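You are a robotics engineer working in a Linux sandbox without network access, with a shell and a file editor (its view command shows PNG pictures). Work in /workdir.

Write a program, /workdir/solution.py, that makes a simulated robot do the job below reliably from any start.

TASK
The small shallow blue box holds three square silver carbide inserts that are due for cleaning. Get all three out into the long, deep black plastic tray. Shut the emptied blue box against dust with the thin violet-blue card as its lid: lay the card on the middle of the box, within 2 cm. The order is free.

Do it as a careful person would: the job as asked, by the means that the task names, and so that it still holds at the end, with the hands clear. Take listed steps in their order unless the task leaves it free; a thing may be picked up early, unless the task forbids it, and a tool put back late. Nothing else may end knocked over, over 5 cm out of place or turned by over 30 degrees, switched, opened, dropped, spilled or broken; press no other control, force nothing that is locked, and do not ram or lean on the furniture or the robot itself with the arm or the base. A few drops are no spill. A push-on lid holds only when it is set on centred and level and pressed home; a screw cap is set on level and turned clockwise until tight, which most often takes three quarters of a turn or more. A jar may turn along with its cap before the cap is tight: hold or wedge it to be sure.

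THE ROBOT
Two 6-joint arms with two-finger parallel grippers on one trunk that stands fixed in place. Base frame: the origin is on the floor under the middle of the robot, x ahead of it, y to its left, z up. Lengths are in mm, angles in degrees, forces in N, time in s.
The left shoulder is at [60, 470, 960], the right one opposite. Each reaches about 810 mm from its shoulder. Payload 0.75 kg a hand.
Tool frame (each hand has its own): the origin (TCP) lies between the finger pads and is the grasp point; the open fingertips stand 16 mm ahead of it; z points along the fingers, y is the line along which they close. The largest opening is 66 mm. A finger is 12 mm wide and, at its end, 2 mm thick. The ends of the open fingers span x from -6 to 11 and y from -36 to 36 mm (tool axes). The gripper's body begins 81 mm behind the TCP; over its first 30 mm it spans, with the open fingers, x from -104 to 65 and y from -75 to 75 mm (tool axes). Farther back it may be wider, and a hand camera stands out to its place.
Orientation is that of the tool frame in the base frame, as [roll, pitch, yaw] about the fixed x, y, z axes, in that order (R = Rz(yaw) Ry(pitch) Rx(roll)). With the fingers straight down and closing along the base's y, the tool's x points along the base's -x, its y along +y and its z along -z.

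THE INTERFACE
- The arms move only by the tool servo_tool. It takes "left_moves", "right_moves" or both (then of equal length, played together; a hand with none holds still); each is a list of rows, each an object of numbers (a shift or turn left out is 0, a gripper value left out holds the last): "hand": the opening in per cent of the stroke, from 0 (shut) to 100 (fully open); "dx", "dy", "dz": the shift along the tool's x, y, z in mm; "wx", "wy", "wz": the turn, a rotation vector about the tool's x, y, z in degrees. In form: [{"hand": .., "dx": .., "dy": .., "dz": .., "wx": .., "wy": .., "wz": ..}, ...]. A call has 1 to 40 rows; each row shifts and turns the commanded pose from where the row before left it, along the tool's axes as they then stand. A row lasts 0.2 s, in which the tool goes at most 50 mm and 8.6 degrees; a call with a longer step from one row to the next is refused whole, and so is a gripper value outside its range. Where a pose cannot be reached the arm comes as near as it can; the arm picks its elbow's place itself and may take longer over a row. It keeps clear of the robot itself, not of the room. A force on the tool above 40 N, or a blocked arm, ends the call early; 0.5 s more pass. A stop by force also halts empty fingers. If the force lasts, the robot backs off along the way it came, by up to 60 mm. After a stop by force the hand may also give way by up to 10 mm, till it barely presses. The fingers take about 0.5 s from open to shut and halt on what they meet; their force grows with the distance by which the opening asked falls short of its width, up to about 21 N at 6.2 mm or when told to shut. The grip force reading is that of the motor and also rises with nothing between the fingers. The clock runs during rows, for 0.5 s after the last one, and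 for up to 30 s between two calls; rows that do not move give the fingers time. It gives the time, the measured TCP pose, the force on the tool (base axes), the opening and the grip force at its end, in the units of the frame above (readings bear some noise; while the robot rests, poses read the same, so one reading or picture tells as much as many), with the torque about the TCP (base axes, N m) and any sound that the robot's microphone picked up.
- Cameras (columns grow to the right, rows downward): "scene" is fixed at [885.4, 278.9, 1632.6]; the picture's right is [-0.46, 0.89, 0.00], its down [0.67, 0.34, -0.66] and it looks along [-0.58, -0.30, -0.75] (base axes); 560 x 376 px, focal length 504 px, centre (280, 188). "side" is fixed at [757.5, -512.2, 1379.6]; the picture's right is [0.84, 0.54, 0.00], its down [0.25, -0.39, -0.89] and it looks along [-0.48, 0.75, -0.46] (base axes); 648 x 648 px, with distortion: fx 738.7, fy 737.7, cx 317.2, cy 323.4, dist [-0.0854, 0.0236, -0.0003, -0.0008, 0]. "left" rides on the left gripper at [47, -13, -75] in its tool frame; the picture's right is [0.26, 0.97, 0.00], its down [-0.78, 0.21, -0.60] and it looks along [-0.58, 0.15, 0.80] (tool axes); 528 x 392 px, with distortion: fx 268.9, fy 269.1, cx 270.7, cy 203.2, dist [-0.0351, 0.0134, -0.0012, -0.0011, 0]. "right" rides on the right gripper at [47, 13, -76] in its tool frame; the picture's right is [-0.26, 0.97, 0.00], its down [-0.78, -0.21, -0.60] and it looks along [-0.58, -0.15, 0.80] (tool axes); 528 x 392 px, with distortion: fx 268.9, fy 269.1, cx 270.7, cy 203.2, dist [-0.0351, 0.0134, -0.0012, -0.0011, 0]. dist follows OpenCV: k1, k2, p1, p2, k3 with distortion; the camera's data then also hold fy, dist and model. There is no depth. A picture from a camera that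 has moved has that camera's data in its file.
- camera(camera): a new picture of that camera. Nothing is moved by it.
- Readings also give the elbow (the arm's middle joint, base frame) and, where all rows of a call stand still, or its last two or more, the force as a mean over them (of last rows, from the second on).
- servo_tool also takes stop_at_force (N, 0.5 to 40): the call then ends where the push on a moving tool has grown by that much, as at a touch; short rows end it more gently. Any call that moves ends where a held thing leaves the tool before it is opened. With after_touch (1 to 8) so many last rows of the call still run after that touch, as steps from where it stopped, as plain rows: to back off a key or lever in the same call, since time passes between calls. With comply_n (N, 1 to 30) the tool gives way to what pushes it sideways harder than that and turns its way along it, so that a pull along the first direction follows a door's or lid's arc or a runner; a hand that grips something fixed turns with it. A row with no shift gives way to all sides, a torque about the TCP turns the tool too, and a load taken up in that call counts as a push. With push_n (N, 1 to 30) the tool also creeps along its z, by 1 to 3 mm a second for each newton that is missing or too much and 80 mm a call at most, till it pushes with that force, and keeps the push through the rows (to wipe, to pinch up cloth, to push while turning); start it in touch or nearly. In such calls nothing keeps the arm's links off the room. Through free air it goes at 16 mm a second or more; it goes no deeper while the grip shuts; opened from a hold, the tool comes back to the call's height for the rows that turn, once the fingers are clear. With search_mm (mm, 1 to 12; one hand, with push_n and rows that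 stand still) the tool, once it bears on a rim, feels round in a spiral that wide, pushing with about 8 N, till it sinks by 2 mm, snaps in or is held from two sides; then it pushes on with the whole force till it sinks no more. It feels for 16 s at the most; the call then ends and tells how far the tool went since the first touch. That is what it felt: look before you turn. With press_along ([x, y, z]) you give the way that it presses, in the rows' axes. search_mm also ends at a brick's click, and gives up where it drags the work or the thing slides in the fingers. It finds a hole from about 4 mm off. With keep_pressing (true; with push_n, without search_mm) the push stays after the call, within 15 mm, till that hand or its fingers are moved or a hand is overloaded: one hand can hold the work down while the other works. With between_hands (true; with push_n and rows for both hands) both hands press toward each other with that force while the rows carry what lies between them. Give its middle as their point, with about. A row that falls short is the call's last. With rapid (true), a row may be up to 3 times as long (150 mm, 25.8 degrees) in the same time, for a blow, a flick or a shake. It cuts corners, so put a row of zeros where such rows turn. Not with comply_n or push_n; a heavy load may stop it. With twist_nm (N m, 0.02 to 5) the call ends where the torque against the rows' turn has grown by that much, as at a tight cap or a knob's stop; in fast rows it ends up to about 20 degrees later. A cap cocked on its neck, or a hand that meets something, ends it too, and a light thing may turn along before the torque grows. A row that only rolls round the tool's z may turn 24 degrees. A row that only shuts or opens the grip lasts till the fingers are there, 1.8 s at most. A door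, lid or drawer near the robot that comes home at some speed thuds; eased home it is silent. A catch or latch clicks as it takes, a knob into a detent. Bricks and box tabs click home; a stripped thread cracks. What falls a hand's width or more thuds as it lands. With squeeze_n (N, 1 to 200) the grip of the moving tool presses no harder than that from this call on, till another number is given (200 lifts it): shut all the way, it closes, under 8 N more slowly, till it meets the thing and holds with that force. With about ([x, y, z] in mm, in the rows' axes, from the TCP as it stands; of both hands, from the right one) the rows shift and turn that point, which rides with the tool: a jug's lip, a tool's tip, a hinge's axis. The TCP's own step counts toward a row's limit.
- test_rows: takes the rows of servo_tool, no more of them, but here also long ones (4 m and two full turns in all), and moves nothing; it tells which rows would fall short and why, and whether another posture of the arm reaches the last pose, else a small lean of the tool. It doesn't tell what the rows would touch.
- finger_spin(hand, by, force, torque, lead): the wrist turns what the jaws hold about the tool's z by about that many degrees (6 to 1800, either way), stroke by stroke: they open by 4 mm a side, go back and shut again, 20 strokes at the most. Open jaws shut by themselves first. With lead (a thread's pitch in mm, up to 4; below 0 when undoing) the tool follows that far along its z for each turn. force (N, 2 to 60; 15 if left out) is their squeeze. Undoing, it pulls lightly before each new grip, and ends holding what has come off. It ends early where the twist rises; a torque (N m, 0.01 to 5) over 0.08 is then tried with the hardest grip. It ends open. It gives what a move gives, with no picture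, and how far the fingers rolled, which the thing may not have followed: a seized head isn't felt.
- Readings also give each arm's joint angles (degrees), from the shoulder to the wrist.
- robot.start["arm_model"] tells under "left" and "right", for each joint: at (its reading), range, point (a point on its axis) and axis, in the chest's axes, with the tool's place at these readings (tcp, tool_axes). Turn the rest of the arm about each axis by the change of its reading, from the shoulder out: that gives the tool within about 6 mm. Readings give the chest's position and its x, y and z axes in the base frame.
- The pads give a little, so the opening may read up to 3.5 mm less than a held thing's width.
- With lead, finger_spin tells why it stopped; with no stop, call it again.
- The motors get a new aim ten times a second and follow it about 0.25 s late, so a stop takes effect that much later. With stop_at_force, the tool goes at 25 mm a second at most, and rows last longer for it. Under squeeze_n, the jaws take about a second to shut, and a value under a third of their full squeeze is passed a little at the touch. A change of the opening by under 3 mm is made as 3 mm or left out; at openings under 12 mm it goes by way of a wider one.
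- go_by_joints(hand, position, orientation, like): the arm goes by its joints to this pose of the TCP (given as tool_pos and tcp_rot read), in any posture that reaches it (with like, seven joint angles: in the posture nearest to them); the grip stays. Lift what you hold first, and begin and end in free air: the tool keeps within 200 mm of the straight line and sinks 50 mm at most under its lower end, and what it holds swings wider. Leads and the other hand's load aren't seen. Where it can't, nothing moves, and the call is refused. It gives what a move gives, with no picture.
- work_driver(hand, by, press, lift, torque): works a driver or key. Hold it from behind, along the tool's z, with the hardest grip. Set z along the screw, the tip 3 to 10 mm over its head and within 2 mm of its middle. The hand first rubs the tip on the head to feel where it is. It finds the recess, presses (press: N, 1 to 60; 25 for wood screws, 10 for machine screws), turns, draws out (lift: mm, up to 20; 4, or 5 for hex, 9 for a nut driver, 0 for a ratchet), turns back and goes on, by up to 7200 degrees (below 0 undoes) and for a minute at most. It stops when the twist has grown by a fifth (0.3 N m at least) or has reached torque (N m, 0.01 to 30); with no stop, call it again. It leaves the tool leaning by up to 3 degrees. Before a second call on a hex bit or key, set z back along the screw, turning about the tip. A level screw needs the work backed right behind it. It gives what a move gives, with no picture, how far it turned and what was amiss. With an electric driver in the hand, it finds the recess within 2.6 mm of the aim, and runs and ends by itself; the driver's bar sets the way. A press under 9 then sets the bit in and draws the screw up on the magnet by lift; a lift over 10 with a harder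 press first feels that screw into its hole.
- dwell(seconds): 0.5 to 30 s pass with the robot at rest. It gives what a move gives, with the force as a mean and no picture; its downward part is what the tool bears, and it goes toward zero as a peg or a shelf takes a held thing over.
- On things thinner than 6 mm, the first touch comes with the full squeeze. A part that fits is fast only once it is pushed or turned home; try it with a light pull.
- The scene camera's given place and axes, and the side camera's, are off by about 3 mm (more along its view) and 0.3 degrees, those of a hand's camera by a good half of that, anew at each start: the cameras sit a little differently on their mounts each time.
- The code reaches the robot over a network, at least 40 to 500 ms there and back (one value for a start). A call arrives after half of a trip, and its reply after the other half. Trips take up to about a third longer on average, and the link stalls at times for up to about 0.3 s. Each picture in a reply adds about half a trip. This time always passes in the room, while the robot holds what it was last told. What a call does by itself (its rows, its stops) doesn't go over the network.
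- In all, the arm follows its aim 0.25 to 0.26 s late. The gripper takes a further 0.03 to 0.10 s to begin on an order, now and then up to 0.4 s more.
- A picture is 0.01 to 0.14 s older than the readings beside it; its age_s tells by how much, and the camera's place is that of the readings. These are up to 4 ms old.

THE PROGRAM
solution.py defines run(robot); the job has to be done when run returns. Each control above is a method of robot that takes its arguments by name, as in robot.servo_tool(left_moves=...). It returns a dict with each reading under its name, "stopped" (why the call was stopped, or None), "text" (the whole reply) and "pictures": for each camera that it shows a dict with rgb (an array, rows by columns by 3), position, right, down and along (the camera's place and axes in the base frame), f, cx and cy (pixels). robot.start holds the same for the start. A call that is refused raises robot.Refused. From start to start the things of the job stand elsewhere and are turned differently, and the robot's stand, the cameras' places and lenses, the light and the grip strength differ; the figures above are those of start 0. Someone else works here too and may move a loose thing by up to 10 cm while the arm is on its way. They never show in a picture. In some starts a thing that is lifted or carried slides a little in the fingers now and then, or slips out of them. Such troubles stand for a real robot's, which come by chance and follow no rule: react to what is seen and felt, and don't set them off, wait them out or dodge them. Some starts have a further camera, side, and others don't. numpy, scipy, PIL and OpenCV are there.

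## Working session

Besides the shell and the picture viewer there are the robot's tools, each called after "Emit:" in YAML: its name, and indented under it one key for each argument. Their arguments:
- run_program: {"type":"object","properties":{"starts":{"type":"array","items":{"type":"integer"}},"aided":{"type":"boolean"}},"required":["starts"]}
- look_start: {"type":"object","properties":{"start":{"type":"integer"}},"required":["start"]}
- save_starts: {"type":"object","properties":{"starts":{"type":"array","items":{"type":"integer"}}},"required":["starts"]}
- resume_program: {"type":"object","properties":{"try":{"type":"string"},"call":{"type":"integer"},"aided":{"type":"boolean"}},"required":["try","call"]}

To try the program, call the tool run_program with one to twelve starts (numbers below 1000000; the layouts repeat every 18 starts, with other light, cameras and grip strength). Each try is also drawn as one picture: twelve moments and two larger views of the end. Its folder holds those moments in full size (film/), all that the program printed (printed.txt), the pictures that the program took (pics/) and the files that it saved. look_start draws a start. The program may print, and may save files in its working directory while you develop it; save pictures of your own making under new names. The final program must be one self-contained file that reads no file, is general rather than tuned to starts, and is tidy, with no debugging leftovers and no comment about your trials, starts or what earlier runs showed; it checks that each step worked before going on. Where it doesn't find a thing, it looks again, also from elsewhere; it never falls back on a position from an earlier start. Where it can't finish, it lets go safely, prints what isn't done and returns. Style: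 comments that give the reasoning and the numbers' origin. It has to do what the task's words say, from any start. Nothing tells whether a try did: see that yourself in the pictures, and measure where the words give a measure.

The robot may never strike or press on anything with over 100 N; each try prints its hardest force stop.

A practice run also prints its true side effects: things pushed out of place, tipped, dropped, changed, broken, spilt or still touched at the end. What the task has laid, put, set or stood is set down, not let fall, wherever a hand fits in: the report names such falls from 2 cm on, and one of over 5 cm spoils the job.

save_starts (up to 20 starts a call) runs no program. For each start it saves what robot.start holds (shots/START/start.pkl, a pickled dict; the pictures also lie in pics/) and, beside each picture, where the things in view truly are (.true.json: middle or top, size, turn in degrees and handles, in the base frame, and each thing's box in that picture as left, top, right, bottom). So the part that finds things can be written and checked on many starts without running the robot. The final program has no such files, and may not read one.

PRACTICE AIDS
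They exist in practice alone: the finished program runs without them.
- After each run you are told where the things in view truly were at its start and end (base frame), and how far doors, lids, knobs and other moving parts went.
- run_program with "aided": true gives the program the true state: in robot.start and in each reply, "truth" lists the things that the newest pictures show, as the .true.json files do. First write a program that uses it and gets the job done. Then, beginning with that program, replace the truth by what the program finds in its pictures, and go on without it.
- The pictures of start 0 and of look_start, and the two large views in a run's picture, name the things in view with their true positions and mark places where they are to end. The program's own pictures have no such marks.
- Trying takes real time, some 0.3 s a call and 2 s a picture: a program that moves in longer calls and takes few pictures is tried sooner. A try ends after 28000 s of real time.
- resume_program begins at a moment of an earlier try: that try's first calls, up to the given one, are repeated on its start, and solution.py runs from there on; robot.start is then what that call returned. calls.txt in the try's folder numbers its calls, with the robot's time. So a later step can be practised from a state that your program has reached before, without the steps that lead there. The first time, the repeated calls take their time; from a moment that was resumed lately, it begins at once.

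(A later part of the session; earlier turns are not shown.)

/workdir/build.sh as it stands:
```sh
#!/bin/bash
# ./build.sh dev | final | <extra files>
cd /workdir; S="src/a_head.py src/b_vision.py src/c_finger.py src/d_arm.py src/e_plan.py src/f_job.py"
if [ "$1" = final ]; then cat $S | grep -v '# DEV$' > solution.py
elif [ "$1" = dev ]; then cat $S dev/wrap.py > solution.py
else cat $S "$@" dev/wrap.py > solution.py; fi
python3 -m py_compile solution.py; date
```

```bash
cd /workdir && cat src/e_plan.py src/f_job.py dev/wrap.py
```

```text
# ---------------------------------------------------------------- planning

# Room that the gripper should keep from each thing: its measuring error and the arm's, together.
MARGIN = {TRAY: 6.0, BOX: 3.0, CARD: 3.0, INSERT: 3.5}
LEANS = (0, 5, -5, 10, -10, 15, -15, 20, -20, 25, -25, 30, -30)


class Hold:
    """How the hand stands to a thing, its fingertips down on the level of the thing's underside.

    It is turned from the thing's length, leaned about the closing line (so that both fingers still
    reach the floor), rolled about the tool's x, and shifted along the tool's x and y.
    """

    def __init__(self, opening, turned, lean, roll=0.0, shift=(0.0, 0.0), cost=0.0):
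        self.opening, self.turned, self.lean, self.roll, self.shift = opening, turned, lean, roll, shift
        self.cost = cost + 0.003 * lean ** 2
        self.shortfall, self.blocker = 0.0, None

    def pose(self, thing):
        yaw = thing.yaw + self.turned
        x, y = heading(yaw), heading(yaw - 90)
        rise = TIP_HALF_WIDTH * abs(np.sin(np.radians(self.lean))) + self.opening / 2 * abs(np.sin(np.radians(self.roll)))
        return Pose(thing.foot + self.shift[0] * x + self.shift[1] * y + rise * UP, yaw, self.lean * y + self.roll * x)

    def __repr__(self):  # DEV
        return 'hold(op %g turn %g lean %g roll %g shift %s cost %.1f short %.1f %s)' % (self.opening, self.turned, self.lean, self.roll, np.round(self.shift, 1), self.cost, self.shortfall, self.blocker and self.blocker.kind.name)  # DEV


def clearance(pose, points, thing, walls_only=False):
    """Least distance from a thing to points that ride with the hand.

    Fingers that reach into the box or the tray must stay within its walls. The gripper's body may
    stand out over them, and there only the walls themselves count.
    """
    points = pose.to_base(points)
    beside = thing.outside(points)
    if thing.kind in (BOX, TRAY) and thing.outside(pose.tip) < 0:
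        beside = np.maximum(beside, -beside - WALL) if walls_only else -beside - WALL
    above = points[:, 2] - thing.foot[2] - thing.kind.height
    return np.where((beside > 0) & (above > 0), np.hypot(beside, above), np.maximum(beside, above)).min()


def best_hold(arm, thing, holds, obstacles):
    """The cheapest hold that the arm reaches, a millimetre of missing room costing 1. None if it reaches none."""
    best, twist = None, arm.twist(arm.pose())
    for hold in sorted(holds, key=lambda hold: hold.cost):
        if best and hold.cost > best.cost:
            break
        pose = hold.pose(thing)
        spare = arm.spare(pose.shifted(10 * UP))
        # A nearly straight elbow is hard to steer, and a long turn of the wrist is a detour.
        hold.cost += 0.06 * max(30 - spare, 0) + 0.01 * abs(arm.twist(pose) - twist)
        if spare < 0 or (best and hold.cost > best.cost):
            continue
        for other in obstacles:
            missing = MARGIN[other.kind] - clearance(pose, finger_points(hold.opening), other)
            if other.kind is TRAY:
                missing = max(missing, MARGIN[TRAY] - clearance(pose, BODY, other, walls_only=True))
            hold.cost += max(missing, 0)
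            if missing > hold.shortfall:
                hold.shortfall, hold.blocker = missing, other
        if (not best or hold.cost < best.cost) and arm.reaches(pose):
            best = hold
    return best


def insert_holds():
    """Ways to pinch an insert, with 4 mm beside each finger or, in a tight spot, 2.5."""
    for opening, turned, lean, roll, shift in product((23, 20), (0, 90, 180, 270), LEANS, (0, 3, -3), (0, 2, -2, 4, -4)):
        # A leaned finger bears with its lower corner, about 1 mm from its middle for each 7 degrees.
        yield Hold(opening, turned, lean, roll, (shift + lean / 7, 0), 0.12 * shift ** 2 + 0.3 * (23 - opening) + 0.3 * abs(roll))


def drop_holds(taken, here, lean_now):
    """Ways to reach the tray's floor, at least 22 mm from the `taken` places along it and not far from `here`.

    For more reach the hand may also roll, about where it passes the rim.
    """
    for along, turned, lean, roll, side in product(range(-96, 97, 8), (0, 180), LEANS, (0, 7, -7, 14, -14, 20, -20), (0, 5, -5)):
        if all(abs(along - place) > 22 for place in taken):
            shift = (along if turned == 0 else -along, side - (TRAY.height - WALL) * np.tan(np.radians(roll)))
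            # At the lean at which it was taken, the insert lands flat.
            cost = 0.008 * abs(along - here) + 0.05 * abs(side) + 0.04 * abs(lean - lean_now) + 0.008 * roll ** 2
            yield Hold(INSERT.width + 7, turned, lean, roll, shift, cost)


def card_holds(lean, opening):
    """The card is too long for the jaws, so it is taken across its width, at its middle."""
    return [Hold(opening, turned, lean, shift=(lean / 10, 0)) for turned in (0, 180)]


def low_route(start, goal, points, tray):
    """Poses that carry these points (tool axes) from start to goal at low height, round the tray.

    None if no way with one corner keeps clear.
    """
    def room(a, b):
        shares = np.linspace(0, 1, 2 + int(a.distance(b) / 15))
        return min(clearance(a.toward(b, share), points, tray) for share in shares)

    needed = min(12.0, room(start, start) - 1, room(goal, goal) - 1)
    middle = (start.tip + goal.tip) / 2
    corners = [Pose(tip, goal.yaw, goal.tilt) for tip in level_grid(middle, 120, 15).reshape(-1, 3)]
    corners.sort(key=lambda corner: corner.distance(start) + corner.distance(goal))
    return next(([corner, goal] for corner in corners if min(room(start, corner), room(corner, goal)) >= needed), None)


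# ---------------------------------------------------------------- the job

INSERTS = 3
# The middle and the reach of the part of the bench that the arms can work on. The height is a first
# guess only: the hand camera measures it, and the fingers feel for it.
BENCH, BENCH_REACH = np.array([450.0, 0.0, 880.0]), 380.0
# The fingertips cross the bench this high: the tray is 69 mm tall and nothing near it over 76.
TRAVEL = 92.0
# A firm hold on a few grams of carbide; the card is squeezed no harder than its weight needs.
SQUEEZE = {INSERT: 12.0, CARD: 8.0}
# The task allows the card 20 mm from the box's middle; this much still covers the opening.
LID_WITHIN = 7.0


class Job:
    def __init__(self, robot):
        self.robot = robot
        self.arms = [Arm(robot, "left"), Arm(robot, "right")]
        self.arm = None         # the arm at work; the places below are as its camera sees them
        self.things = {}        # box, tray and card by their kinds
        self.in_tray = []       # inserts seen in the tray, in the tray's own axes
        self.held = None        # the kind of thing in the fingers
        self.hold = None        # and how it was taken

    box = property(lambda self: self.things[BOX])
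    tray = property(lambda self: self.things[TRAY])
    card = property(lambda self: self.things[CARD])
    bench = property(lambda self: self.box.foot[2] if BOX in self.things else BENCH[2])

    # -- arms

    def rise(self):
        """Straight up to the travelling height."""
        pose = self.arm.pose()
        if pose.tip[2] < self.bench + TRAVEL - 10:
            self.arm.go(pose.at_height(self.bench + TRAVEL), 8, 80)

    def park(self):
        """Both hands high beside their own shoulders, clear of the work and of the fixed cameras' view."""
        if self.arm:
            self.rise()
        for arm in self.arms:
            pose = Pose(arm.chain.shoulder + [200, -90 * arm.sign, 160], 180)
            if arm.pose().distance(pose) > 30:
                arm.go(pose, 20, 200, STROKE)

    def use(self, *things):
        """Work with the arm whose shoulder is nearest to all of these things."""
        arm = min(self.arms, key=lambda arm: max(np.linalg.norm(thing.foot - arm.chain.shoulder) for thing in things))
        if arm is not self.arm:
            self.park()
            self.arm = arm
            self.visit(BOX)
            self.visit_tray()

    def look_from(self, point, height=100.0):
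        """Take the open, empty hand over a point and look at it."""
        self.rise()
        self.arm.go(self.arm.vantage(np.r_[point[:2], self.bench], height), opening=STROKE)
        return self.arm.look()

    # -- finding things

    def fixed_views(self):
        views = []
        for name in ("scene", "side"):
            if name in self.robot.start["pictures"]:
                views.append(View(self.robot.camera(camera=name)["pictures"][name]))
                for arm in self.arms:
                    arm.hide_in(views[-1])
        return views

    def survey(self, *kinds):
        """Find things to within a centimetre with the fixed cameras or, where these fail, with the hands'."""
        self.park()
        views = self.fixed_views()
        for kind in kinds:
            thing = locate(views, Thing(kind, BENCH, 0), BENCH_REACH)
            dbg('survey', thing, round(thing.score, 2))  # DEV
            self.things[kind] = thing if thing.score > 0.3 else self.search(kind, thing)

    def search(self, kind, hint):
        """Look for a thing from high over the bench, first where a hint of it showed."""
        points = [hint.foot] if hint.score > 0.05 else []
        points += [BENCH + [x, y, 0] for y in (200, 50, -100, -250) for x in (-100, 70)]
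        working = self.arm
        try:
            for point in points:
                arm = self.arms[int(point[1] < 0)]
                if arm is not self.arm:
                    self.park()
                    self.arm = arm
                thing = locate([self.look_from(point, 180)], Thing(kind, point, 0), 200)
                dbg('search', thing, round(thing.score, 2))  # DEV
                if thing.score > 0.45:
                    return thing
            raise Trouble("the %s is nowhere to be seen" % kind.name)
        finally:
            self.park()
            self.arm = working

    def measure(self, view, kind, reach, swing=90):
        """Measure the box or the card in a hand view, near where it was. True if it is there."""
        for other in (TRAY, CARD):
            if other is not kind and other in self.things and (other is TRAY or self.card_on_box()):
                view.hide(self.things[other].corners(), 2)
        rough = locate([view], self.things[kind], reach, swing)
        fitted = self.arm.level_by(view, rough) if rough.score > 0.03 else None
        if fitted:
            self.things[kind] = fitted.turned_like(self.things[kind])
        return fitted is not None

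    def card_on_box(self):
        return self.card.foot[2] > self.bench + BOX.height / 2

    def visit(self, kind):
        """Measure the box or the card from right above it, wherever it has got to. Returns the view."""
        for _ in range(4):
            before = self.things[kind]
            view = self.look_from(before.foot)
            if not self.measure(view, kind, 130):
                self.survey(TRAY, kind)
            elif self.things[kind].distance(before) < 25:
                return view
        raise Trouble("the hand camera can't make out the %s" % kind.name)

    def measure_tray(self, view):
        """Measure the tray in a view from above it, and note the inserts in it. True if it is where it was."""
        rough = locate([view], self.tray.at_height(self.bench), 15, 6)
        fitted, _ = refine(view, rough, self.arm.tcp, place=3.0, reaches=(14, 8, 5, 4))
        dbg('    tray', fitted, '%.2f/%.2f' % (rough.score, fitted.score), 'wrong %.2f' % contradicted(view, fitted))  # DEV
        if fitted.score < 0.35 or contradicted(view, fitted) > 0.12:
            return False
        self.things[TRAY] = fitted
        return True

    def inserts_in_tray(self, view):
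        """Add the inserts that a view shows in the tray to the known ones; returns those in view."""
        found = find_inserts(view, self.tray, self.tray.foot + WALL * UP, TRAY.length / 2)
        for insert in found:
            place = self.tray.to_own(insert.foot)
            self.in_tray = [other for other in self.in_tray if np.linalg.norm(other - place) > 11] + [place]
        dbg('    in tray', found, len(self.in_tray))  # DEV
        return found

    def visit_tray(self, along=None):
        """Measure the tray from above a point this far along it; by default, the point nearest to the box."""
        for _ in range(3):
            where = np.clip(self.tray.to_own(self.box.foot)[0], -60, 60) if along is None else along
            view = self.look_from(self.tray.to_base([where, 0, 0]), 130)
            if self.measure_tray(view):
                return self.inserts_in_tray(view)
            before = self.tray
            self.survey(TRAY)
            self.things[TRAY] = self.tray.turned_like(before)
        raise Trouble("the hand camera can't make out the tray")

    def count_in_tray(self):
        """Count anew, first over where inserts were seen, then from end to end."""
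        first = [np.mean(self.in_tray, 0)[0]] if self.in_tray else []
        for along in first + [None, 70, -70]:
            if along in first or not first:
                self.in_tray, first = [], [np.inf]
            self.visit_tray(along)
            if len(self.in_tray) >= INSERTS:
                break
        return len(self.in_tray)

    # -- taking and setting down

    def close_in(self, thing, hold, see):
        """Bring the open fingers down round a thing till they bear on its floor; `see` measures it anew."""
        # At 30 mm the tip is above the box's walls; at 7 it is above inserts and card.
        for height, within in ((30, 2.0), (7, 1.2)):
            for _ in range(3):
                self.arm.go(hold.pose(thing).shifted(height * UP), within, 70, hold.opening)
                thing = see(thing)
                dbg('  hover', height, 'err', self.arm.pose().tip - hold.pose(thing).tip)  # DEV
                if self.arm.pose().distance(hold.pose(thing)) < 1.5 * within:
                    break
        self.arm.lower(hold.pose(thing).tip[2], 4)
        return thing

    def take(self, thing, hold, see):
        """Pinch a thing by its edges and lift it clear of the box's walls."""
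        dbg('take', thing, hold)  # DEV
        thing = see(self.close_in(thing, hold, see))
        pose = hold.pose(thing)
        off = (self.arm.pose().tip - pose.tip) @ Pose(pose.tip, pose.yaw).axes
        dbg('  down: off', off, 'tilt', self.arm.pose().tilt - pose.tilt)  # DEV
        if abs(off[1]) > (hold.opening - thing.kind.width) / 2 + 0.5 or abs(off[0]) > 0.3 * thing.kind.length:
            raise Trouble("the fingers came down beside the %s" % thing.kind.name)
        self.arm.grip(0, squeeze_n=SQUEEZE[thing.kind])
        self.held, self.hold = thing.kind, hold
        dbg('  grip', self.arm.opening)  # DEV
        self.check_hold()
        self.arm.go(self.arm.pose().at_height(self.bench + BOX.height + 15), 5, 40)
        self.check_hold()

    def holding(self):
        """The pads give, so a held thing reads up to 3.5 mm under its width; one held askew reads wider."""
        return self.held is not None and -4.5 < self.arm.opening - self.held.width < 7

    def check_hold(self):
        if not self.holding():
            raise Trouble("the %s isn't in the fingers" % self.held.name)

    def set_down(self, floor):
        """Lower the held thing till it bears, let go with 3.5 mm beside each finger, and rise."""
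        if not self.arm.lower(floor, 14):
            raise Trouble("found nothing to set the %s on" % self.held.name)
        self.check_hold()
        self.arm.grip(self.held.width + 7)
        self.held = None
        self.arm.go(self.arm.pose().shifted(20 * UP), 5, 40)
        self.rise()

    def make_room(self, thing, blocker, distance, see, obstacles):
        """Slide a thing away from what is in the gripper's way, with the fingertips resting on it."""
        outward = unit(np.array([np.subtract(*blocker.outside(thing.foot + [step, -step])) for step in np.eye(3)]))
        away = outward * (1 if blocker.outside(thing.foot) > 0 else -1)
        top = UP * (WALL if thing.kind is BOX else thing.kind.height)
        sides = (0,) if thing.kind is INSERT else (0, 14, -14)
        holds = [Hold(0, turned, lean, shift=(0, side), cost=0.05 * abs(side))
                 for turned, lean, side in product((0, 90, 180, 270), LEANS, sides)]
        hold = best_hold(self.arm, thing.shifted(top), holds, obstacles)
        dbg('make room', thing, blocker, away * distance, hold)  # DEV
        if hold is None or hold.shortfall > 4:
            raise Trouble("no room for the fingers at the %s" % thing.kind.name)
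        self.rise()
        self.arm.go(hold.pose(thing).at_height(self.bench + TRAVEL), opening=hold.opening)
        self.arm.go(hold.pose(thing).shifted(top + 28 * UP), 3, 70)
        thing = see(thing)
        self.arm.go(hold.pose(thing).shifted(top + 7 * UP), 2, 70)
        self.arm.lower(hold.pose(thing).tip[2] + top[2], 4)
        # Aiming 5 mm too deep keeps a few newtons on the tips.
        self.arm.drive(self.arm.pose().shifted(away * distance - 5 * UP), 20, free=False)
        self.arm.go(self.arm.pose().shifted(25 * UP), 5, 40)

    def see_flat(self, thing):
        """The box or the card measured anew from close by."""
        if not self.measure(self.arm.look(), thing.kind, 12, 6):
            raise Trouble("the %s is no longer under the hand" % thing.kind.name)
        return self.things[thing.kind]

    # -- the inserts

    def inserts_on(self, view, ground, middle, reach):
        """The inserts round a middle in the box or, with ground None, on the bench."""
        if ground is BOX:
            return find_inserts(view, self.box, np.r_[middle[:2], self.bench + WALL], reach)
        for thing in self.things.values():
            view.hide(thing.corners(), 4)
        return find_inserts(view, None, np.r_[middle[:2], self.bench], reach)

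    def strays(self):
        """Look for an insert that has slipped onto the bench, round the box and the tray."""
        for x, y in ((0, 0), (-90, 0), (90, 0), (0, 90), (0, -90), (-90, 90), (90, 90), (-90, -90), (90, -90)):
            point = self.box.to_base([x, y, 0])
            found = self.inserts_on(self.look_from(point, 120), None, point, 90)
            if found:
                return self.inserts_on(self.look_from(found[0].foot), None, found[0].foot, 30)
        return []

    def take_insert(self, inserts, ground):
        """Take whichever of the inserts has the most room round it."""
        plans = []
        for insert in inserts:
            obstacles = [other for other in inserts if other is not insert] + list(self.things.values())
            hold = best_hold(self.arm, insert, insert_holds(), obstacles)
            if hold:
                plans.append((hold, insert, obstacles))
        if not plans:
            raise Trouble("no insert is within reach")
        hold, insert, obstacles = min(plans, key=lambda plan: plan[0].cost)

        def see(before):
            view = self.arm.look()
            if ground is BOX and not self.measure(view, BOX, 12, 6):
                raise Trouble("the box is no longer under the hand")
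            near = [other for other in self.inserts_on(view, ground, before.foot, 30) if other.distance(before) < 8]
            if not near:
                raise Trouble("the insert is no longer under the hand")
            return near[0].turned_like(before)

        if hold.shortfall > 3:
            if ground is BOX and hold.blocker.kind is TRAY:
                return self.make_room(self.box, self.tray, hold.shortfall + 8, self.see_flat, obstacles + [insert])
            return self.make_room(insert, hold.blocker, hold.shortfall + 6, see, obstacles)
        self.arm.go(hold.pose(insert).at_height(self.bench + TRAVEL))
        self.take(insert, hold, see)

    def tray_floor(self):
        return self.tray.shifted(WALL * UP)

    def put_in_tray(self):
        """Set the held insert down on a free spot of the tray's floor."""
        self.rise()
        for _ in range(4):
            holds = drop_holds([place[0] for place in self.in_tray], self.tray.to_own(self.arm.pose().tip)[0], self.hold.lean)
            hold = best_hold(self.arm, self.tray_floor(), holds, [self.tray])
            dbg('drop', hold, hold and hold.pose(self.tray_floor()).tip)  # DEV
            if hold is None or hold.shortfall > MARGIN[TRAY]:
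                raise Trouble("no free spot in the tray is within reach")
            self.arm.go(hold.pose(self.tray).at_height(self.bench + TRAVEL), 4, 100)
            self.check_hold()
            view = self.arm.look(empty=False)
            if self.measure_tray(view):
                spot = hold.pose(self.tray_floor())
                if all(np.linalg.norm(insert.foot - spot.tip) > 19 for insert in self.inserts_in_tray(view)):
                    break
            else:
                self.things[TRAY] = locate([view] + self.fixed_views(), self.tray, 140).turned_like(self.tray)
        else:
            raise Trouble("the tray isn't under the hand")
        for height in (TRAVEL - 10, 40, 10):
            if height < 50 or self.arm.pose().distance(spot) > 3:
                self.arm.go(spot.shifted(height * UP), 3, 70)
        self.check_hold()
        self.set_down(spot.tip[2])
        if not any(np.linalg.norm(insert.foot - spot.tip) < 16 for insert in self.inserts_in_tray(self.arm.look())):
            raise Trouble("the insert doesn't show where it was set down")

    def move_an_insert(self):
        """Bring one more insert into the tray. True when there is none left to bring."""
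        if not self.holding():
            self.use(self.box)
            view = self.visit(BOX)
            inserts, ground = self.inserts_on(view, BOX, self.box.foot, BOX.length / 2), BOX
            if not inserts:
                if self.count_in_tray() >= INSERTS:
                    return True
                inserts, ground = self.strays(), None
            if not inserts:
                return True
            self.take_insert(inserts, ground)
        if self.holding():
            self.put_in_tray()
        return False

    # -- the card

    def lid(self):
        """The card as it is to lie."""
        return Thing(CARD, self.box.foot + BOX.height * UP, self.box.yaw)

    def plan_card(self):
        """Holds for taking the card and for laying it down, of equal lean so that it arrives level."""
        obstacles = [self.tray] if self.card_on_box() else [self.tray, self.box]
        plans = [(best_hold(self.arm, self.card, card_holds(lean, 64), obstacles),
                  best_hold(self.arm, self.lid(), card_holds(lean, CARD.width + 7), [self.tray])) for lean in LEANS]
        plans = [plan for plan in plans if all(plan)]
        if not plans:
            raise Trouble("one arm doesn't reach both the card and the box")
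        return min(plans, key=lambda plan: plan[0].cost + plan[1].cost)

    def card_pose(self, view, goal):
        """The hand's pose that puts the held card on a goal, by where the card now sits in the fingers."""
        now = self.arm.pose()
        level = turn(self.hold.lean * heading(now.yaw - 90) - now.tilt)
        view.position, view.axes = now.tip + level @ (view.position - now.tip), level @ view.axes
        guess = Thing(CARD, np.zeros(3), now.yaw)
        guess = guess.shifted(now.tip - Hold(0, 0, self.hold.lean, shift=self.hold.shift).pose(guess).tip)
        card, correction = refine(view, locate([view], guess, 20, 6), now.tip, height=3.0, tilt=4.0, reaches=(14, 8, 4, 3))
        dbg('    in hand', card, round(card.score, 2), 'vs', guess, turn_of(correction))  # DEV
        if card.score < 0.5:
            card, correction = guess, np.eye(3)
        swing = turn(UP * (goal.yaw - card.yaw))
        return Pose.of(goal.foot + swing @ (now.tip - card.foot), swing @ correction @ level @ now.axes)

    def lay_card(self, hold):
        """Carry the held card to the box, low so that a slip does no harm, and lay it on."""
        height = self.bench + BOX.height + 15
        start, goal = self.arm.pose(), hold.pose(self.lid())
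        points = np.vstack([finger_points(self.arm.opening), BODY, (self.card.corners() - self.hold.pose(self.card).tip) @ start.axes])
        route = low_route(start.at_height(height), goal.at_height(height), points, self.tray)
        dbg('route', route and [pose.tip for pose in route], hold)  # DEV
        for pose in route or [start.at_height(self.bench + TRAVEL), goal.at_height(self.bench + TRAVEL), goal.at_height(height)]:
            self.arm.go(pose, 6, 80)
            self.check_hold()
        for gap in (14, 7):
            lid = self.lid()
            goal = self.card_pose(self.arm.look(empty=False), Thing(CARD, lid.foot, lid.yaw + hold.turned))
            self.arm.go(goal.shifted(gap * UP), 1.5, 50)
            dbg('  lid err', self.arm.pose().tip - goal.tip, goal.tilt)  # DEV
            self.check_hold()
        self.set_down(goal.tip[2])
        self.things[CARD] = self.lid()

    def shut_box(self):
        """One more try at laying the card on the box. True when it is seen to lie there."""
        self.use(self.box, self.card)
        self.visit(CARD)
        view = self.visit(BOX)
        if self.card_on_box():
            dbg('lid', self.card, self.box)  # DEV
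            if self.card.distance(self.box) < LID_WITHIN and abs(wrap(self.card.yaw - self.box.yaw, 180)) < 6:
                return True
        elif self.inserts_on(view, BOX, self.box.foot, BOX.length / 2):
            raise Trouble("the box isn't empty")
        taking, laying = self.plan_card()
        dbg('card plan', taking, laying)  # DEV
        if laying.shortfall > 2 and not self.card_on_box():
            self.make_room(self.box, self.tray, laying.shortfall + 5, self.see_flat, [self.tray, self.box])
        elif taking.shortfall > 2:
            self.make_room(self.card, taking.blocker, taking.shortfall + 6, self.see_flat, [self.tray, self.box])
        else:
            self.visit(CARD)
            self.arm.go(taking.pose(self.card).at_height(self.bench + TRAVEL))
            self.take(self.card, taking, self.see_flat)
            self.lay_card(laying)
        return False

    # -- the whole

    def back_off(self):
        """After a trouble: with empty fingers, open them as far as is safe where they are, and rise."""
        if self.held and not self.holding():
            self.arm.grip(self.held.width + 5)
            self.held = None
        self.rise()

    def repeat(self, step, most):
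        for _ in range(most):
            try:
                if step():
                    return True
            except Trouble as trouble:
                print("Trying again:", trouble)
                self.back_off()
        return False

    def do(self):
        self.survey(TRAY, BOX, CARD)
        self.repeat(self.move_an_insert, 8)
        self.repeat(self.shut_box, 6)
        self.park()


def run(robot):
    Job(robot).do()


# ---- development wrapper
import pickle, traceback
np.set_printoptions(suppress=True, linewidth=200, precision=1)
LOG = []
class Spy:
    def __init__(self, robot):
        self._r = robot; self.start = robot.start; self.Refused = robot.Refused; LOG.append(('start', None, robot.start))
    def __getattr__(self, name):
        f = getattr(self._r, name)
        def call(**k):
            r = f(**k)
            LOG.append(('servo', (k.get('left_moves') or k.get('right_moves'), k), r) if name == 'servo_tool' else (name, k.get('camera'), r))
            if r.get('stopped'): print('   STOPPED', len(LOG) - 1, r['stopped'])
            snd = [l for l in r['text'].split('\n') if 'sound' in l or 'heard' in l]
            if snd: print('   SOUND', len(LOG) - 1, snd)
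            return r
        return call
def dbg(*a): print('[%d]' % (len(LOG) - 1), *a)
_run = run
def run(robot):
    try:
        _run(Spy(robot))
    finally:
        pickle.dump(LOG, open('log.pkl', 'wb'))
```

```bash
cd /workdir && ./build.sh dev && cat dev/lib.py dev/replay.py
```

```text
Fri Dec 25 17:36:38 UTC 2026
import pickle,sys,json,glob,time
exec(''.join(open('/workdir/src/'+f).read() for f in ('a_head.py','b_vision.py','c_finger.py','d_arm.py','e_plan.py','f_job.py')))
np.set_printoptions(suppress=True,linewidth=220,precision=1)
VERB=[False]
def dbg(*a):
    if VERB[0]: print(*a)
sys.path.insert(0,'/workdir/dev'); from mont import mont
def draw(view,things,scale=1,mask=True):
    im=view.rgb[...,::-1].copy()
    if mask:
        im[view.hidden>0]=(im[view.hidden>0]*0.6+np.array([0,90,0])).astype(np.uint8)
    im=cv2.resize(im,None,fx=scale,fy=scale,interpolation=cv2.INTER_CUBIC)
    for t in things:
        if t is None: continue
        for part in np.split(t.kind.hull,2):
            cv2.polylines(im,[np.clip(((view.project(t.to_base(part))+0.5)*scale-0.5)*16,-1e6,1e6).astype(np.int32)],True,(0,0,255),1,cv2.LINE_AA,4)
    return im
exec(open('/workdir/dev/lib.py').read())
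def hand_views(run,side,skew=None):
    """yield (index, arm, view) for each hand picture of a log"""
    log=pickle.load(open(run+'/log.pkl','rb'))
    class R:
        start=log[0][2]
        def camera(self,camera): return self.cur
    r=R(); arm=Arm(r,side)
    if skew is not None: arm.skew=turn(skew)
    for i,(n,a,rep) in enumerate(log):
        if n in('servo','go_by_joints'): arm.read(rep)
        if n=='camera' and a==side:
            r.cur=rep; yield i,arm,arm.look(arm.opening<50 or arm.opening>56 or i<5)
```

Emit:
run_program:
  starts: [1,2]

```text
start 1: the program ran to its end; ended at 413 s after 268 calls; force stops 0; side effects: none; picture: runs/006_start1/film.png
truly, at the start (base frame, mm): carbide insert middle [340.0, 6.0, 885.0], turned -90.0 degrees; green wet grinder trough middle [460.0, 30.0, 914.0], turned 0.0 degrees; carbide insert middle [345.0, 45.0, 885.0], turned -90.0 degrees; carbide insert middle [340.0, 30.0, 885.0], turned -90.0 degrees; diamond hone card middle [415.0, 254.0, 882.0], turned -90.0 degrees; insert tray middle [340.0, 30.0, 888.0], turned -90.0 degrees; beech blank middle [374.0, -230.0, 900.0], turned -85.0 degrees; wax tin lid middle [504.0, -250.0, 916.0], turned -90.0 degrees; wax tin middle [504.0, -250.0, 899.0], turned -90.0 degrees; polishing block middle [584.0, 140.0, 896.0], turned -5.0 degrees; sanding block middle [584.0, -150.0, 895.0], turned -5.0 degrees; walnut panel middle [609.0, 10.0, 889.0], turned -90.0 degrees; worn carbide insert middle [579.0, 470.0, 954.0], turned -108.0 degrees; star wrench middle [690.0, 260.0, 889.0], turned -90.0 degrees; helical cutterhead middle [579.0, 480.0, 923.0], turned -90.0 degrees
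truly, at the end (base frame, mm): carbide insert middle [463.0, 107.0, 885.0], turned -92.0 degrees; green wet grinder trough middle [463.0, 29.0, 914.0], turned -1.0 degrees; carbide insert middle [471.0, 48.0, 885.0], turned 0.0 degrees; carbide insert middle [463.0, 67.0, 885.0], turned -98.0 degrees; diamond hone card middle [333.0, 29.0, 898.0], turned -92.0 degrees; insert tray middle [332.0, 26.0, 888.0], turned -90.0 degrees; beech blank middle [374.0, -230.0, 900.0], turned -85.0 degrees; wax tin lid middle [504.0, -250.0, 916.0], turned -90.0 degrees; wax tin middle [504.0, -250.0, 899.0], turned -90.0 degrees; worn carbide insert middle [579.0, 470.0, 954.0], turned -108.0 degrees; wooden mallet middle [494.0, -410.0, 910.0], turned 2.0 degrees; helical cutterhead middle [579.0, 480.0, 923.0], turned -90.0 degrees; cutterhead cradle middle [579.0, 470.0, 903.0], turned -90.0 degrees; beeswax puck middle [614.0, -270.0, 891.0], turned -90.0 degrees
search box at (372.0, -16.0, 880.0), turned -14.0 -0.01
[188] search box at (486.0, -68.0, 880.0), turned 5.5 -0.01
[190] search box at (372.0, -160.0, 880.0), turned -14.5 -0.01
[192] search box at (540.0, -164.0, 880.0), turned -14.5 -0.01
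Trying again: the box is nowhere to be seen
[195]     fit card at (332.7, 41.6, 904.1), turned -91.6 0.91/0.64 [ 8.5 -3.5 -0.1]
[200] survey tray at (464.4, 28.8, 880.0), turned -91.5 0.89
[200] survey box at (450.0, 0.0, 880.0), turned 73.0 0.0
[202] search box at (370.0, 112.0, 880.0), turned 14.0 -0.01
[204] search box at (514.0, 114.0, 880.0), turned -21.5 -0.01
[206] search box at (420.0, 52.0, 880.0), turned -94.5 -0.01
[208] search box at (496.0, 20.0, 880.0), turned -88.5 -0.01
[211] search box at (372.0, -14.0, 880.0), turned -14.0 -0.01
[213] search box at (486.0, -70.0, 880.0), turned 5.5 -0.01
[215] search box at (372.0, -160.0, 880.0), turned -14.5 -0.01
[217] search box at (546.0, -162.0, 880.0), turned -14.5 -0.01
Trying again: the box is nowhere to be seen
[220]     fit card at (333.3, 42.2, 903.7), turned -91.5 0.87/0.62 [ 9.1 -3.9 -0.1]
[225] survey tray at (464.4, 28.8, 880.0), turned -91.5 0.89
[225] survey box at (450.0, 0.0, 880.0), turned 70.0 0.0
[227] search box at (374.0, 114.0, 880.0), turned 14.5 -0.01
[229] search box at (516.0, 116.0, 880.0), turned -20.0 -0.01
[231] search box at (420.0, 50.0, 880.0), turned -91.5 -0.01
[233] search box at (488.0, 34.0, 880.0), turned 0.0 -0.01
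[236] search box at (370.0, -12.0, 880.0), turned -15.5 -0.01
[238] search box at (484.0, -72.0, 880.0), turned 5.5 -0.01
[240] search box at (376.0, -166.0, 880.0), turned -14.5 -0.01
[242] search box at (540.0, -160.0, 880.0), turned -14.5 -0.01
Trying again: the box is nowhere to be seen
[245]     fit card at (334.0, 43.7, 904.7), turned -91.6 0.89/0.64 [ 9.8 -4.2 -0.1]
[250] survey tray at (464.4, 28.8, 880.0), turned -91.5 0.88
[250] survey box at (450.0, 0.0, 880.0), turned 70.0 0.0
[252] search box at (370.0, 112.0, 880.0), turned 14.5 -0.01
[254] search box at (516.0, 114.0, 880.0), turned -21.5 -0.01
[256] search box at (420.0, 50.0, 880.0), turned -93.0 -0.01
[258] search box at (500.0, 24.0, 880.0), turned -90.0 -0.0
[261] search box at (374.0, -14.0, 880.0), turned -14.0 -0.01
[263] search box at (484.0, -72.0, 880.0), turned 5.5 -0.01
[265] search box at (374.0, -162.0, 880.0), turned -14.5 -0.01
[267] search box at (542.0, -160.0, 880.0), turned -14.5 -0.01
Trying again: the box is nowhere to be seen

start 2: the program ran to its end; ended at 381 s after 258 calls; force stops 0; side effects: none; picture: runs/006_start2/film.png
truly, at the start (base frame, mm): carbide insert middle [290.0, -144.0, 885.0], turned -90.0 degrees; green wet grinder trough middle [410.0, -120.0, 914.0], turned 0.0 degrees; carbide insert middle [295.0, -105.0, 885.0], turned -90.0 degrees; carbide insert middle [290.0, -120.0, 885.0], turned -90.0 degrees; diamond hone card middle [249.0, -2.0, 882.0], turned -90.0 degrees; insert tray middle [290.0, -120.0, 888.0], turned -90.0 degrees; beech blank middle [324.0, -380.0, 900.0], turned -85.0 degrees; wax tin lid middle [454.0, -400.0, 916.0], turned -90.0 degrees; worn carbide insert middle [529.0, 320.0, 954.0],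 turned -108.0 degrees; insert screw middle [529.0, 320.0, 951.0], turned -90.0 degrees; wax tin middle [454.0, -400.0, 899.0], turned -90.0 degrees; helical cutterhead middle [529.0, 330.0, 923.0], turned -90.0 degrees; sanding block middle [534.0, -300.0, 895.0], turned -5.0 degrees; waterstone middle [524.0, 610.0, 898.0], turned -90.0 degrees; cutterhead cradle middle [529.0, 320.0, 903.0], turned -90.0 degrees; walnut panel middle [559.0, -140.0, 889.0], turned -90.0 degrees
truly, at the end (base frame, mm): carbide insert middle [417.0, -137.0, 885.0], turned -90.0 degrees; green wet grinder trough middle [421.0, -119.0, 914.0], turned 0.0 degrees; carbide insert middle [420.0, -94.0, 885.0], turned -92.0 degrees; carbide insert middle [422.0, -113.0, 885.0], turned -90.0 degrees; diamond hone card middle [282.0, -126.0, 898.0], turned -91.0 degrees; insert tray middle [282.0, -122.0, 888.0], turned -90.0 degrees; beech blank middle [324.0, -380.0, 900.0], turned -85.0 degrees; wax tin lid middle [454.0, -400.0, 916.0], turned -90.0 degrees; wax tin middle [454.0, -400.0, 899.0], turned -90.0 degrees; worn carbide insert middle [529.0, 320.0, 954.0], turned -108.0 degrees; insert screw middle [529.0, 320.0, 951.0], turned -90.0 degrees; helical cutterhead middle [529.0, 330.0, 923.0], turned -90.0 degrees; cutterhead cradle middle [529.0, 320.0, 903.0], turned -90.0 degrees; sanding block middle [534.0, -300.0, 895.0], turned -5.0 degrees; wooden mallet middle [444.0, -560.0, 910.0], turned 2.0 degrees; beeswax puck middle [564.0, -420.0, 891.0], turned -90.0 degrees
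36.0, 880.0), turned -67.0 -0.01
[178] search box at (538.0, -10.0, 880.0), turned -13.0 -0.01
[180] search box at (402.0, -206.0, 880.0), turned -87.0 -0.01
[182] search box at (540.0, -162.0, 880.0), turned -14.5 -0.01
Trying again: the box is nowhere to be seen
[185]     fit card at (283.5, -109.4, 909.7), turned -88.8 0.53/0.66 [-0.5  3.7 -0. ]
[190] survey tray at (421.2, -122.4, 880.0), turned -90.0 0.78
[190] survey box at (450.0, -6.0, 880.0), turned 4.5 -0.0
[192] search box at (370.0, 116.0, 880.0), turned 14.5 -0.01
[194] search box at (544.0, 114.0, 880.0), turned 14.5 -0.01
[196] search box at (374.0, -32.0, 880.0), turned 14.5 -0.01
[198] search box at (542.0, -34.0, 880.0), turned 13.0 -0.01
[201] search box at (394.0, -38.0, 880.0), turned -76.0 -0.01
[203] search box at (546.0, -12.0, 880.0), turned -14.5 -0.01
[205] search box at (404.0, -206.0, 880.0), turned -84.5 -0.01
[207] search box at (540.0, -162.0, 880.0), turned -14.5 -0.01
Trying again: the box is nowhere to be seen
[210]     fit card at (283.1, -108.9, 909.7), turned -88.7 0.50/0.66 [-0.5  3.9 -0. ]
[215] survey tray at (421.2, -122.4, 880.0), turned -90.0 0.77
[215] survey box at (450.0, -6.0, 880.0), turned 4.5 -0.0
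[217] search box at (368.0, 116.0, 880.0), turned 15.5 -0.01
[219] search box at (546.0, 116.0, 880.0), turned 14.5 -0.01
[221] search box at (370.0, -34.0, 880.0), turned 14.5 -0.01
[223] search box at (540.0, -34.0, 880.0), turned 13.0 -0.01
[226] search box at (398.0, -36.0, 880.0), turned -70.0 -0.01
[228] search box at (544.0, -12.0, 880.0), turned -13.0 -0.01
[230] search box at (404.0, -206.0, 880.0), turned -81.5 -0.01
[232] search box at (540.0, -164.0, 880.0), turned -14.5 -0.01
Trying again: the box is nowhere to be seen
[235]     fit card at (282.6, -108.7, 909.5), turned -88.7 0.51/0.65 [-0.4  4.1 -0. ]
[240] survey tray at (421.2, -122.4, 880.0), turned -90.0 0.78
[240] survey box at (450.0, -6.0, 880.0), turned 4.5 -0.0
[242] search box at (372.0, 116.0, 880.0), turned 14.5 -0.01
[244] search box at (540.0, 116.0, 880.0), turned 14.5 -0.01
[246] search box at (370.0, -34.0, 880.0), turned 14.5 -0.01
[248] search box at (542.0, -36.0, 880.0), turned 13.0 -0.01
[251] search box at (392.0, -38.0, 880.0), turned -71.5 -0.01
[253] search box at (538.0, -12.0, 880.0), turned -13.0 -0.01
[255] search box at (402.0, -206.0, 880.0), turned -85.5 -0.01
[257] search box at (542.0, -164.0, 880.0), turned -14.5 -0.01
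Trying again: the box is nowhere to be seen
```

```bash
cd /workdir && head -150 runs/006_start1/printed.txt
```

```text
[4] survey tray at (460.8, 32.4, 880.0), turned -90.0 0.92
[4] survey box at (342.0, 32.0, 880.0), turned -93.0 0.82
[4] survey card at (415.8, 255.6, 880.0), turned -90.0 0.8
[6]     fit box at (339.4, 36.5, 881.9), turned -91.1 0.93/1.00 [ 3.4 -4.   0. ]
[8]     tray tray at (460.8, 36.7, 881.9), turned -90.9 0.52/0.48 wrong 0.00
[8]     in tray [] 0
[10]     fit box at (339.4, 34.4, 883.1), turned -91.0 0.94/1.00 [ 3.1 -3.9  0. ]
[10]       cand insert at (339.4, 10.4, 887.1), turned 0.0 51 1.0
[10]       cand insert at (339.4, 34.4, 887.1), turned 0.0 42 0.86
[10]       cand insert at (344.6, 50.2, 887.1), turned 0.0 50 0.84
[11] take insert at (338.9, 10.3, 887.1), turned -1.0 hold(op 23 turn 270 lean 0 roll 0 shift [0. 0.] cost 0.0 short 0.0 None)
[13]     fit box at (339.1, 34.7, 883.3), turned -90.3 0.65/0.92 [ 3.5 -3.8 -0. ]
[13]       cand insert at (338.9, 9.6, 887.3), turned 0.0 57 1.0
[13]       cand insert at (338.9, 33.6, 887.3), turned 0.0 48 0.83
[13]   hover 30 err [-0.2  1.4 27. ]
[15]     fit box at (339.2, 33.9, 883.7), turned -90.1 0.59/0.89 [ 3.2 -3.7 -0. ]
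[15]       cand insert at (338.9, 8.6, 887.7), turned 0.0 51 1.0
[15]       cand insert at (338.9, 32.6, 887.7), turned 0.0 50 0.72
[15]   hover 7 err [-0.7  0.9  6.5]
[16]       lower z-floor 2.0 [338.5  11.3] lag 0.89 0.52
[17]       lower z-floor 1.6 [338.6  10.9] lag 0.74 0.72
[18]       lower z-floor -0.5 [338.2  10.7] lag 0.95 0.67
[19]       lower z-floor -0.6 [338.2  10.6] lag 0.88 0.52
[20]       lower z-floor -0.6 [338.6  10.2] lag 1.10 0.75
[21]     fit box at (339.3, 32.9, 883.3), turned -90.1 0.56/0.82 [ 2.9 -3.6  0. ]
[21]       cand insert at (339.1, 7.9, 887.3), turned 0.0 56 1.0
[21]       cand insert at (339.1, 31.9, 887.3), turned 0.0 53 0.73
[21]   down: off [-1.5  0.6  0.1] tilt [ 0.1  0.5 -0. ]
[22]   grip 14.3
[24] drop hold(op 22 turn 0 lean 0 roll 0 shift [-80.   0.] cost 1.0 short 0.0 None) [462.1 116.6 885.9]
[26]     tray tray at (457.6, 32.2, 883.3), turned -91.8 0.20/0.72 wrong 0.00
[26]       cand insert at (440.3, 143.2, 887.3), turned 10.0 40 0.6
[26]     in tray [insert at (439.2, 144.6, 887.3), turned 1.8] 1
[29]       lower z-floor -0.2 [458.5 111.9] lag 1.40 0.38
[30]       lower z-floor -0.3 [458.5 111.9] lag 0.60 0.59
[31]       lower z-floor -0.3 [458.6 111.9] lag 0.81 0.79
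[32]       lower z-floor -0.5 [458.7 111.9] lag 1.03 1.05
[36]       cand insert at (462.1, 109.4, 887.3), turned 0.0 75 1.0
[36]     in tray [insert at (462.2, 109.7, 887.3), turned -3.0] 2
[38]     fit box at (336.5, 34.6, 882.6), turned -91.2 0.92/1.00 [ 2.9 -3.8  0. ]
[38]       cand insert at (336.5, 33.8, 886.6), turned 0.0 41 0.85
[38]       cand insert at (342.5, 49.6, 886.6), turned 0.0 46 0.83
[39] take insert at (336.6, 34.8, 886.6), turned -1.3 hold(op 23 turn 270 lean 10 roll 0 shift [1.4 0. ] cost 0.3 short 0.0 None)
[41]     fit box at (337.8, 31.3, 885.7), turned -89.7 0.83/1.00 [ 2.5 -3.3  0. ]
[41]       cand insert at (338.1, 31.1, 889.7), turned 0.0 46 0.95
[41]       cand insert at (343.4, 46.8, 889.7), turned 0.0 52 0.85
[41]   hover 30 err [-2.3  3.3 28.1]
[44]     fit box at (337.0, 31.3, 884.9), turned -89.7 0.70/1.00 [ 2.4 -3.3  0. ]
[44]       cand insert at (337.2, 31.5, 888.9), turned 0.0 45 0.92
[44]       cand insert at (341.0, 47.3, 888.9), turned 0.0 48 0.68
[44]   hover 30 err [-0.3  0.  29.2]
[47]     fit box at (337.7, 31.2, 885.1), turned -89.4 0.67/1.00 [ 2.4 -3.2  0. ]
[47]       cand insert at (342.3, 47.4, 889.1), turned 0.0 45 0.68
[47]       cand insert at (337.8, 31.6, 889.1), turned 0.0 51 0.85
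[47]   hover 7 err [-0.2  0.   6.8]
[48]       lower z-floor 1.5 [335.9  30.2] lag 0.95 0.52
[49]       lower z-floor -0.2 [336.5  30.4] lag 0.74 0.66
[50]       lower z-floor -0.6 [336.4  30.5] lag 0.88 0.82
[51]       lower z-floor -0.7 [336.5  30.5] lag 1.11 1.03
[52]     fit box at (337.8, 31.4, 885.0), turned -89.4 0.64/1.00 [ 2.5 -3.1  0. ]
[52]       cand insert at (337.8, 31.7, 889.0), turned 0.0 44 0.83
[52]       cand insert at (342.3, 47.4, 889.0), turned 0.0 50 0.62
[52]   down: off [0.  1.5 0.7] tilt [0.3 0.7 0. ]
[53]   grip 13.9
[55] drop hold(op 22 turn 0 lean 10 roll 0 shift [-40.   0.] cost 0.8 short 0.0 None) [458.8  72.2 888.2]
[57]     tray tray at (456.2, 29.2, 885.0), turned -98.4 0.25/0.39 wrong 0.01
[57]       cand insert at (454.0, 111.0, 889.0), turned 80.0 26 0.0
[57]     in tray [] 2
[61]       lower z-floor 0.9 [461.8  68.6] lag 1.14 0.28
[62]       lower z-floor -0.2 [461.8  69. ] lag 0.48 0.15
[63]       lower z-floor -0.3 [462.   68.9] lag 0.35 0.29
[64]       lower z-floor -0.3 [462.1  68.8] lag 0.55 0.60
[65]       lower z-floor -0.4 [462.1  68.7] lag 0.76 0.94
[66]       lower z-floor -0.3 [462.1  68.7] lag 0.96 0.99
[70]       cand insert at (466.0, 108.0, 889.0), turned 0.0 78 1.0
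[70]       cand insert at (464.5, 69.0, 889.0), turned 80.0 70 1.0
[70]     in tray [insert at (466.3, 108.6, 889.0), turned -3.3, insert at (464.7, 69.2, 889.0), turned 79.7] 3
[72]     fit box at (333.2, 34.7, 883.1), turned -91.2 0.91/1.00 [ 2.8 -3.4  0. ]
[72]       cand insert at (339.2, 49.7, 887.1), turned 0.0 48 1.0
[73] take insert at (338.9, 50.4, 887.1), turned -1.2 hold(op 23 turn 180 lean 0 roll 0 shift [0. 0.] cost 0.9 short 0.0 None)
[75]     fit box at (333.8, 31.8, 883.0), turned -89.9 0.79/0.98 [ 3.5 -3.6 -0. ]
[75]       cand insert at (338.9, 47.4, 887.0), turned 0.0 61 1.0
[75]   hover 30 err [-2.1  4.6 30.2]
[77]     fit box at (333.7, 32.3, 883.4), turned -90.0 0.79/1.00 [ 3.7 -3.6 -0. ]
[77]       cand insert at (338.9, 47.9, 887.4), turned 0.0 62 1.0
[77]   hover 30 err [-0.9 -0.1 31.4]
[80]     fit box at (334.3, 31.9, 883.4), turned -89.7 0.66/0.99 [ 3.7 -3.5 -0. ]
[80]       cand insert at (339.5, 46.9, 887.4), turned 0.0 59 1.0
[80]   hover 7 err [-0.6 -0.5  7.5]
[81]       lower z-floor -0.1 [339.3  47.8] lag 1.04 0.46
[82]       lower z-floor -0.2 [339.3  47.8] lag 0.68 0.68
[83]       lower z-floor -0.2 [339.3  47.7] lag 0.91 0.89
[84]     fit box at (334.3, 31.5, 883.2), turned -89.6 0.61/0.98 [ 3.6 -3.4 -0. ]
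[84]       cand insert at (339.5, 46.5, 887.2), turned 0.0 57 1.0
[84]   down: off [ 1.   0.8 -0. ] tilt [ 0.2  0.5 -0. ]
[85]   grip 13.9
[87] drop hold(op 22 turn 0 lean 10 roll 7 shift [-16.  -8.] cost 2.1 short 0.0 None) [466.5  43.9 891.2]
[89]     tray tray at (466.1, 35.0, 883.2), turned -92.6 0.24/0.86 wrong 0.03
[89]       cand insert at (467.6, 113.0, 887.2), turned 0.0 74 1.0
[89]       cand insert at (466.8, 62.8, 887.2), turned 10.0 26 0.54
[89]     in tray [insert at (467.4, 113.3, 887.2), turned -2.7] 3
[93]       lower z-floor 0.1 [473.6  51.3] lag 1.54 0.55
[94]       lower z-floor -0.1 [473.8  51.2] lag 0.75 0.68
[95]       lower z-floor -0.1 [473.8  51.2] lag 0.94 0.75
[99]       cand insert at (466.1, 113.0, 887.2), turned 0.0 72 1.0
[99]       cand insert at (472.1, 53.0, 887.2), turned 0.0 69 1.0
[99]       cand insert at (465.3, 72.5, 887.2), turned 80.0 57 0.9
[99]     in tray [insert at (465.9, 113.3, 887.2), turned -2.6, insert at (472.4, 53.4, 887.2), turned -1.7, insert at (464.4, 73.2, 887.2), turned 80.1] 4
[102]     fit box at (333.8, 31.4, 883.7), turned -91.1 0.94/1.00 [ 3.4 -3.5 -0. ]
[104]     tray tray at (461.2, 31.3, 883.7), turned -92.3 0.24/0.81 wrong 0.08
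[104]       cand insert at (471.0, 51.5, 887.7), turned 0.0 91 1.0
[104]       cand insert at (462.7, 71.0, 887.7), turned 80.0 84 1.0
[104]       cand insert at (464.2, 110.0, 887.7), turned 0.0 74 1.0
[104]     in tray [insert at (470.8, 51.4, 887.7), turned -1.0, insert at (462.8, 71.0, 887.7), turned 80.1, insert at (464.3, 110.4, 887.7), turned -3.2] 3
[106]     fit card at (415.2, 252.9, 881.7), turned -90.3 0.92/1.00 [ 3.4 -3.3 -0. ]
[108]     fit box at (333.7, 31.2, 883.2), turned -91.1 0.93/1.00 [ 3.3 -3.5 -0. ]
[108] card plan hold(op 64 turn 0 lean 0 roll 0 shift [0. 0.] cost 0.3 short 0.0 None) hold(op 61 turn 0 lean 0 roll 0 shift [0. 0.] cost 0.0 short 0.0 None)
[110]     fit card at (415.1, 252.7, 881.1), turned -90.3 0.90/1.00 [ 3.4 -3.3 -0. ]
[111] take card at (415.1, 252.7, 881.1), turned -90.3 hold(op 64 turn 0 lean 0 roll 0 shift [0. 0.] cost 0.3 short 0.0 None)
[113]     fit card at (414.0, 253.1, 881.3), turned -89.4 0.92/1.00 [ 3.3 -2.6 -0. ]
[113]   hover 30 err [ 0.9 -0.3 33.1]
[115]     fit card at (413.8, 253.7, 881.5), turned -89.0 0.91/1.00 [ 3.2 -1.9 -0.1]
[115]   hover 7 err [-0.6 -0.2  7.7]
[116]       lower z-floor 2.0 [411.9 253.5] lag 1.27 0.59
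[117]       lower z-floor 0.8 [411.8 253.8] lag 0.87 0.72
[118]       lower z-floor 0.7 [412.  253.8] lag 1.00 0.96
[119]     fit card at (413.8, 254.0, 881.3), turned -88.9 0.92/1.00 [ 3.2 -1.8 -0.1]
[119]   down: off [ 0.1  1.8 -0.8] tilt [ 0.3  1.3 -0. ]
[120]   grip 53.4
[121] route [array([357.1, 187.8, 914.2]), array([333.7,  31.2, 914.2])] hold(op 61 turn 0 lean 0 roll 0 shift [0. 0.] cost 0.0 short 0.0 None)
[124]     in hand card at (333.1, 31.9, 911.3), turned -90.9 1.0 vs card at (333.1, 31.8, 912.0), turned -91.1 [0.5 1.2 0. ]
[125]   lid err [-1.2 -0.5 13.3] [ 0.5  1.2 -0. ]
[126]     in hand card at (332.6, 30.7, 912.6), turned -90.8 1.0 vs card at (332.5, 30.5, 913.2), turned -91.1 [0.7 1.1 0. ]
[127]   lid err [-0.6 -0.8  7.1] [ 0.7  1.1 -0. ]
[128]       lower z-floor 1.1 [332.4  31.3] lag 0.99 0.28
[129]       lower z-floor 0.1 [332.4  31. ] lag 0.51 0.19
[130]       lower z-floor 0.0 [332.4  31. ] lag 0.41 0.41
[131]       lower z-floor -0.2 [332.6  30.8] lag 0.63 0.62
[132]       lower z-floor -0.6 [333.1  30.8] lag 0.86 0.76
[133]       lower z-floor -0.7 [333.2  30.7] lag 1.08 0.95
[134]       lower z-floor -0.8 [333.2  30.5] lag 1.17 1.07
[139]     fit card at (331.4, 41.1, 906.7), turned -92.0 0.93/0.59 [ 8.4 -3.2 -0.1]
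[142] survey tray at (464.4, 28.8, 880.0), turned -91.5 0.89
[142] survey card at (325.8, 28.8, 880.0), turned -91.5 0.72
[144]     fit card at (330.0, 39.7, 905.4), turned -92.2 0.58/0.64 [ 7.2 -2.7 -0.1]
[149] survey tray at (464.4, 28.8, 880.0), turned -91.5 0.89
[149] survey box at (450.0, 0.0, 880.0), turned 70.0 0.0
[151] search box at (376.0, 112.0, 880.0), turned 15.5 -0.01
[153] search box at (512.0, 116.0, 880.0), turned -23.0 -0.01
[155] search box at (414.0, 46.0, 880.0), turned -93.0 -0.01
```

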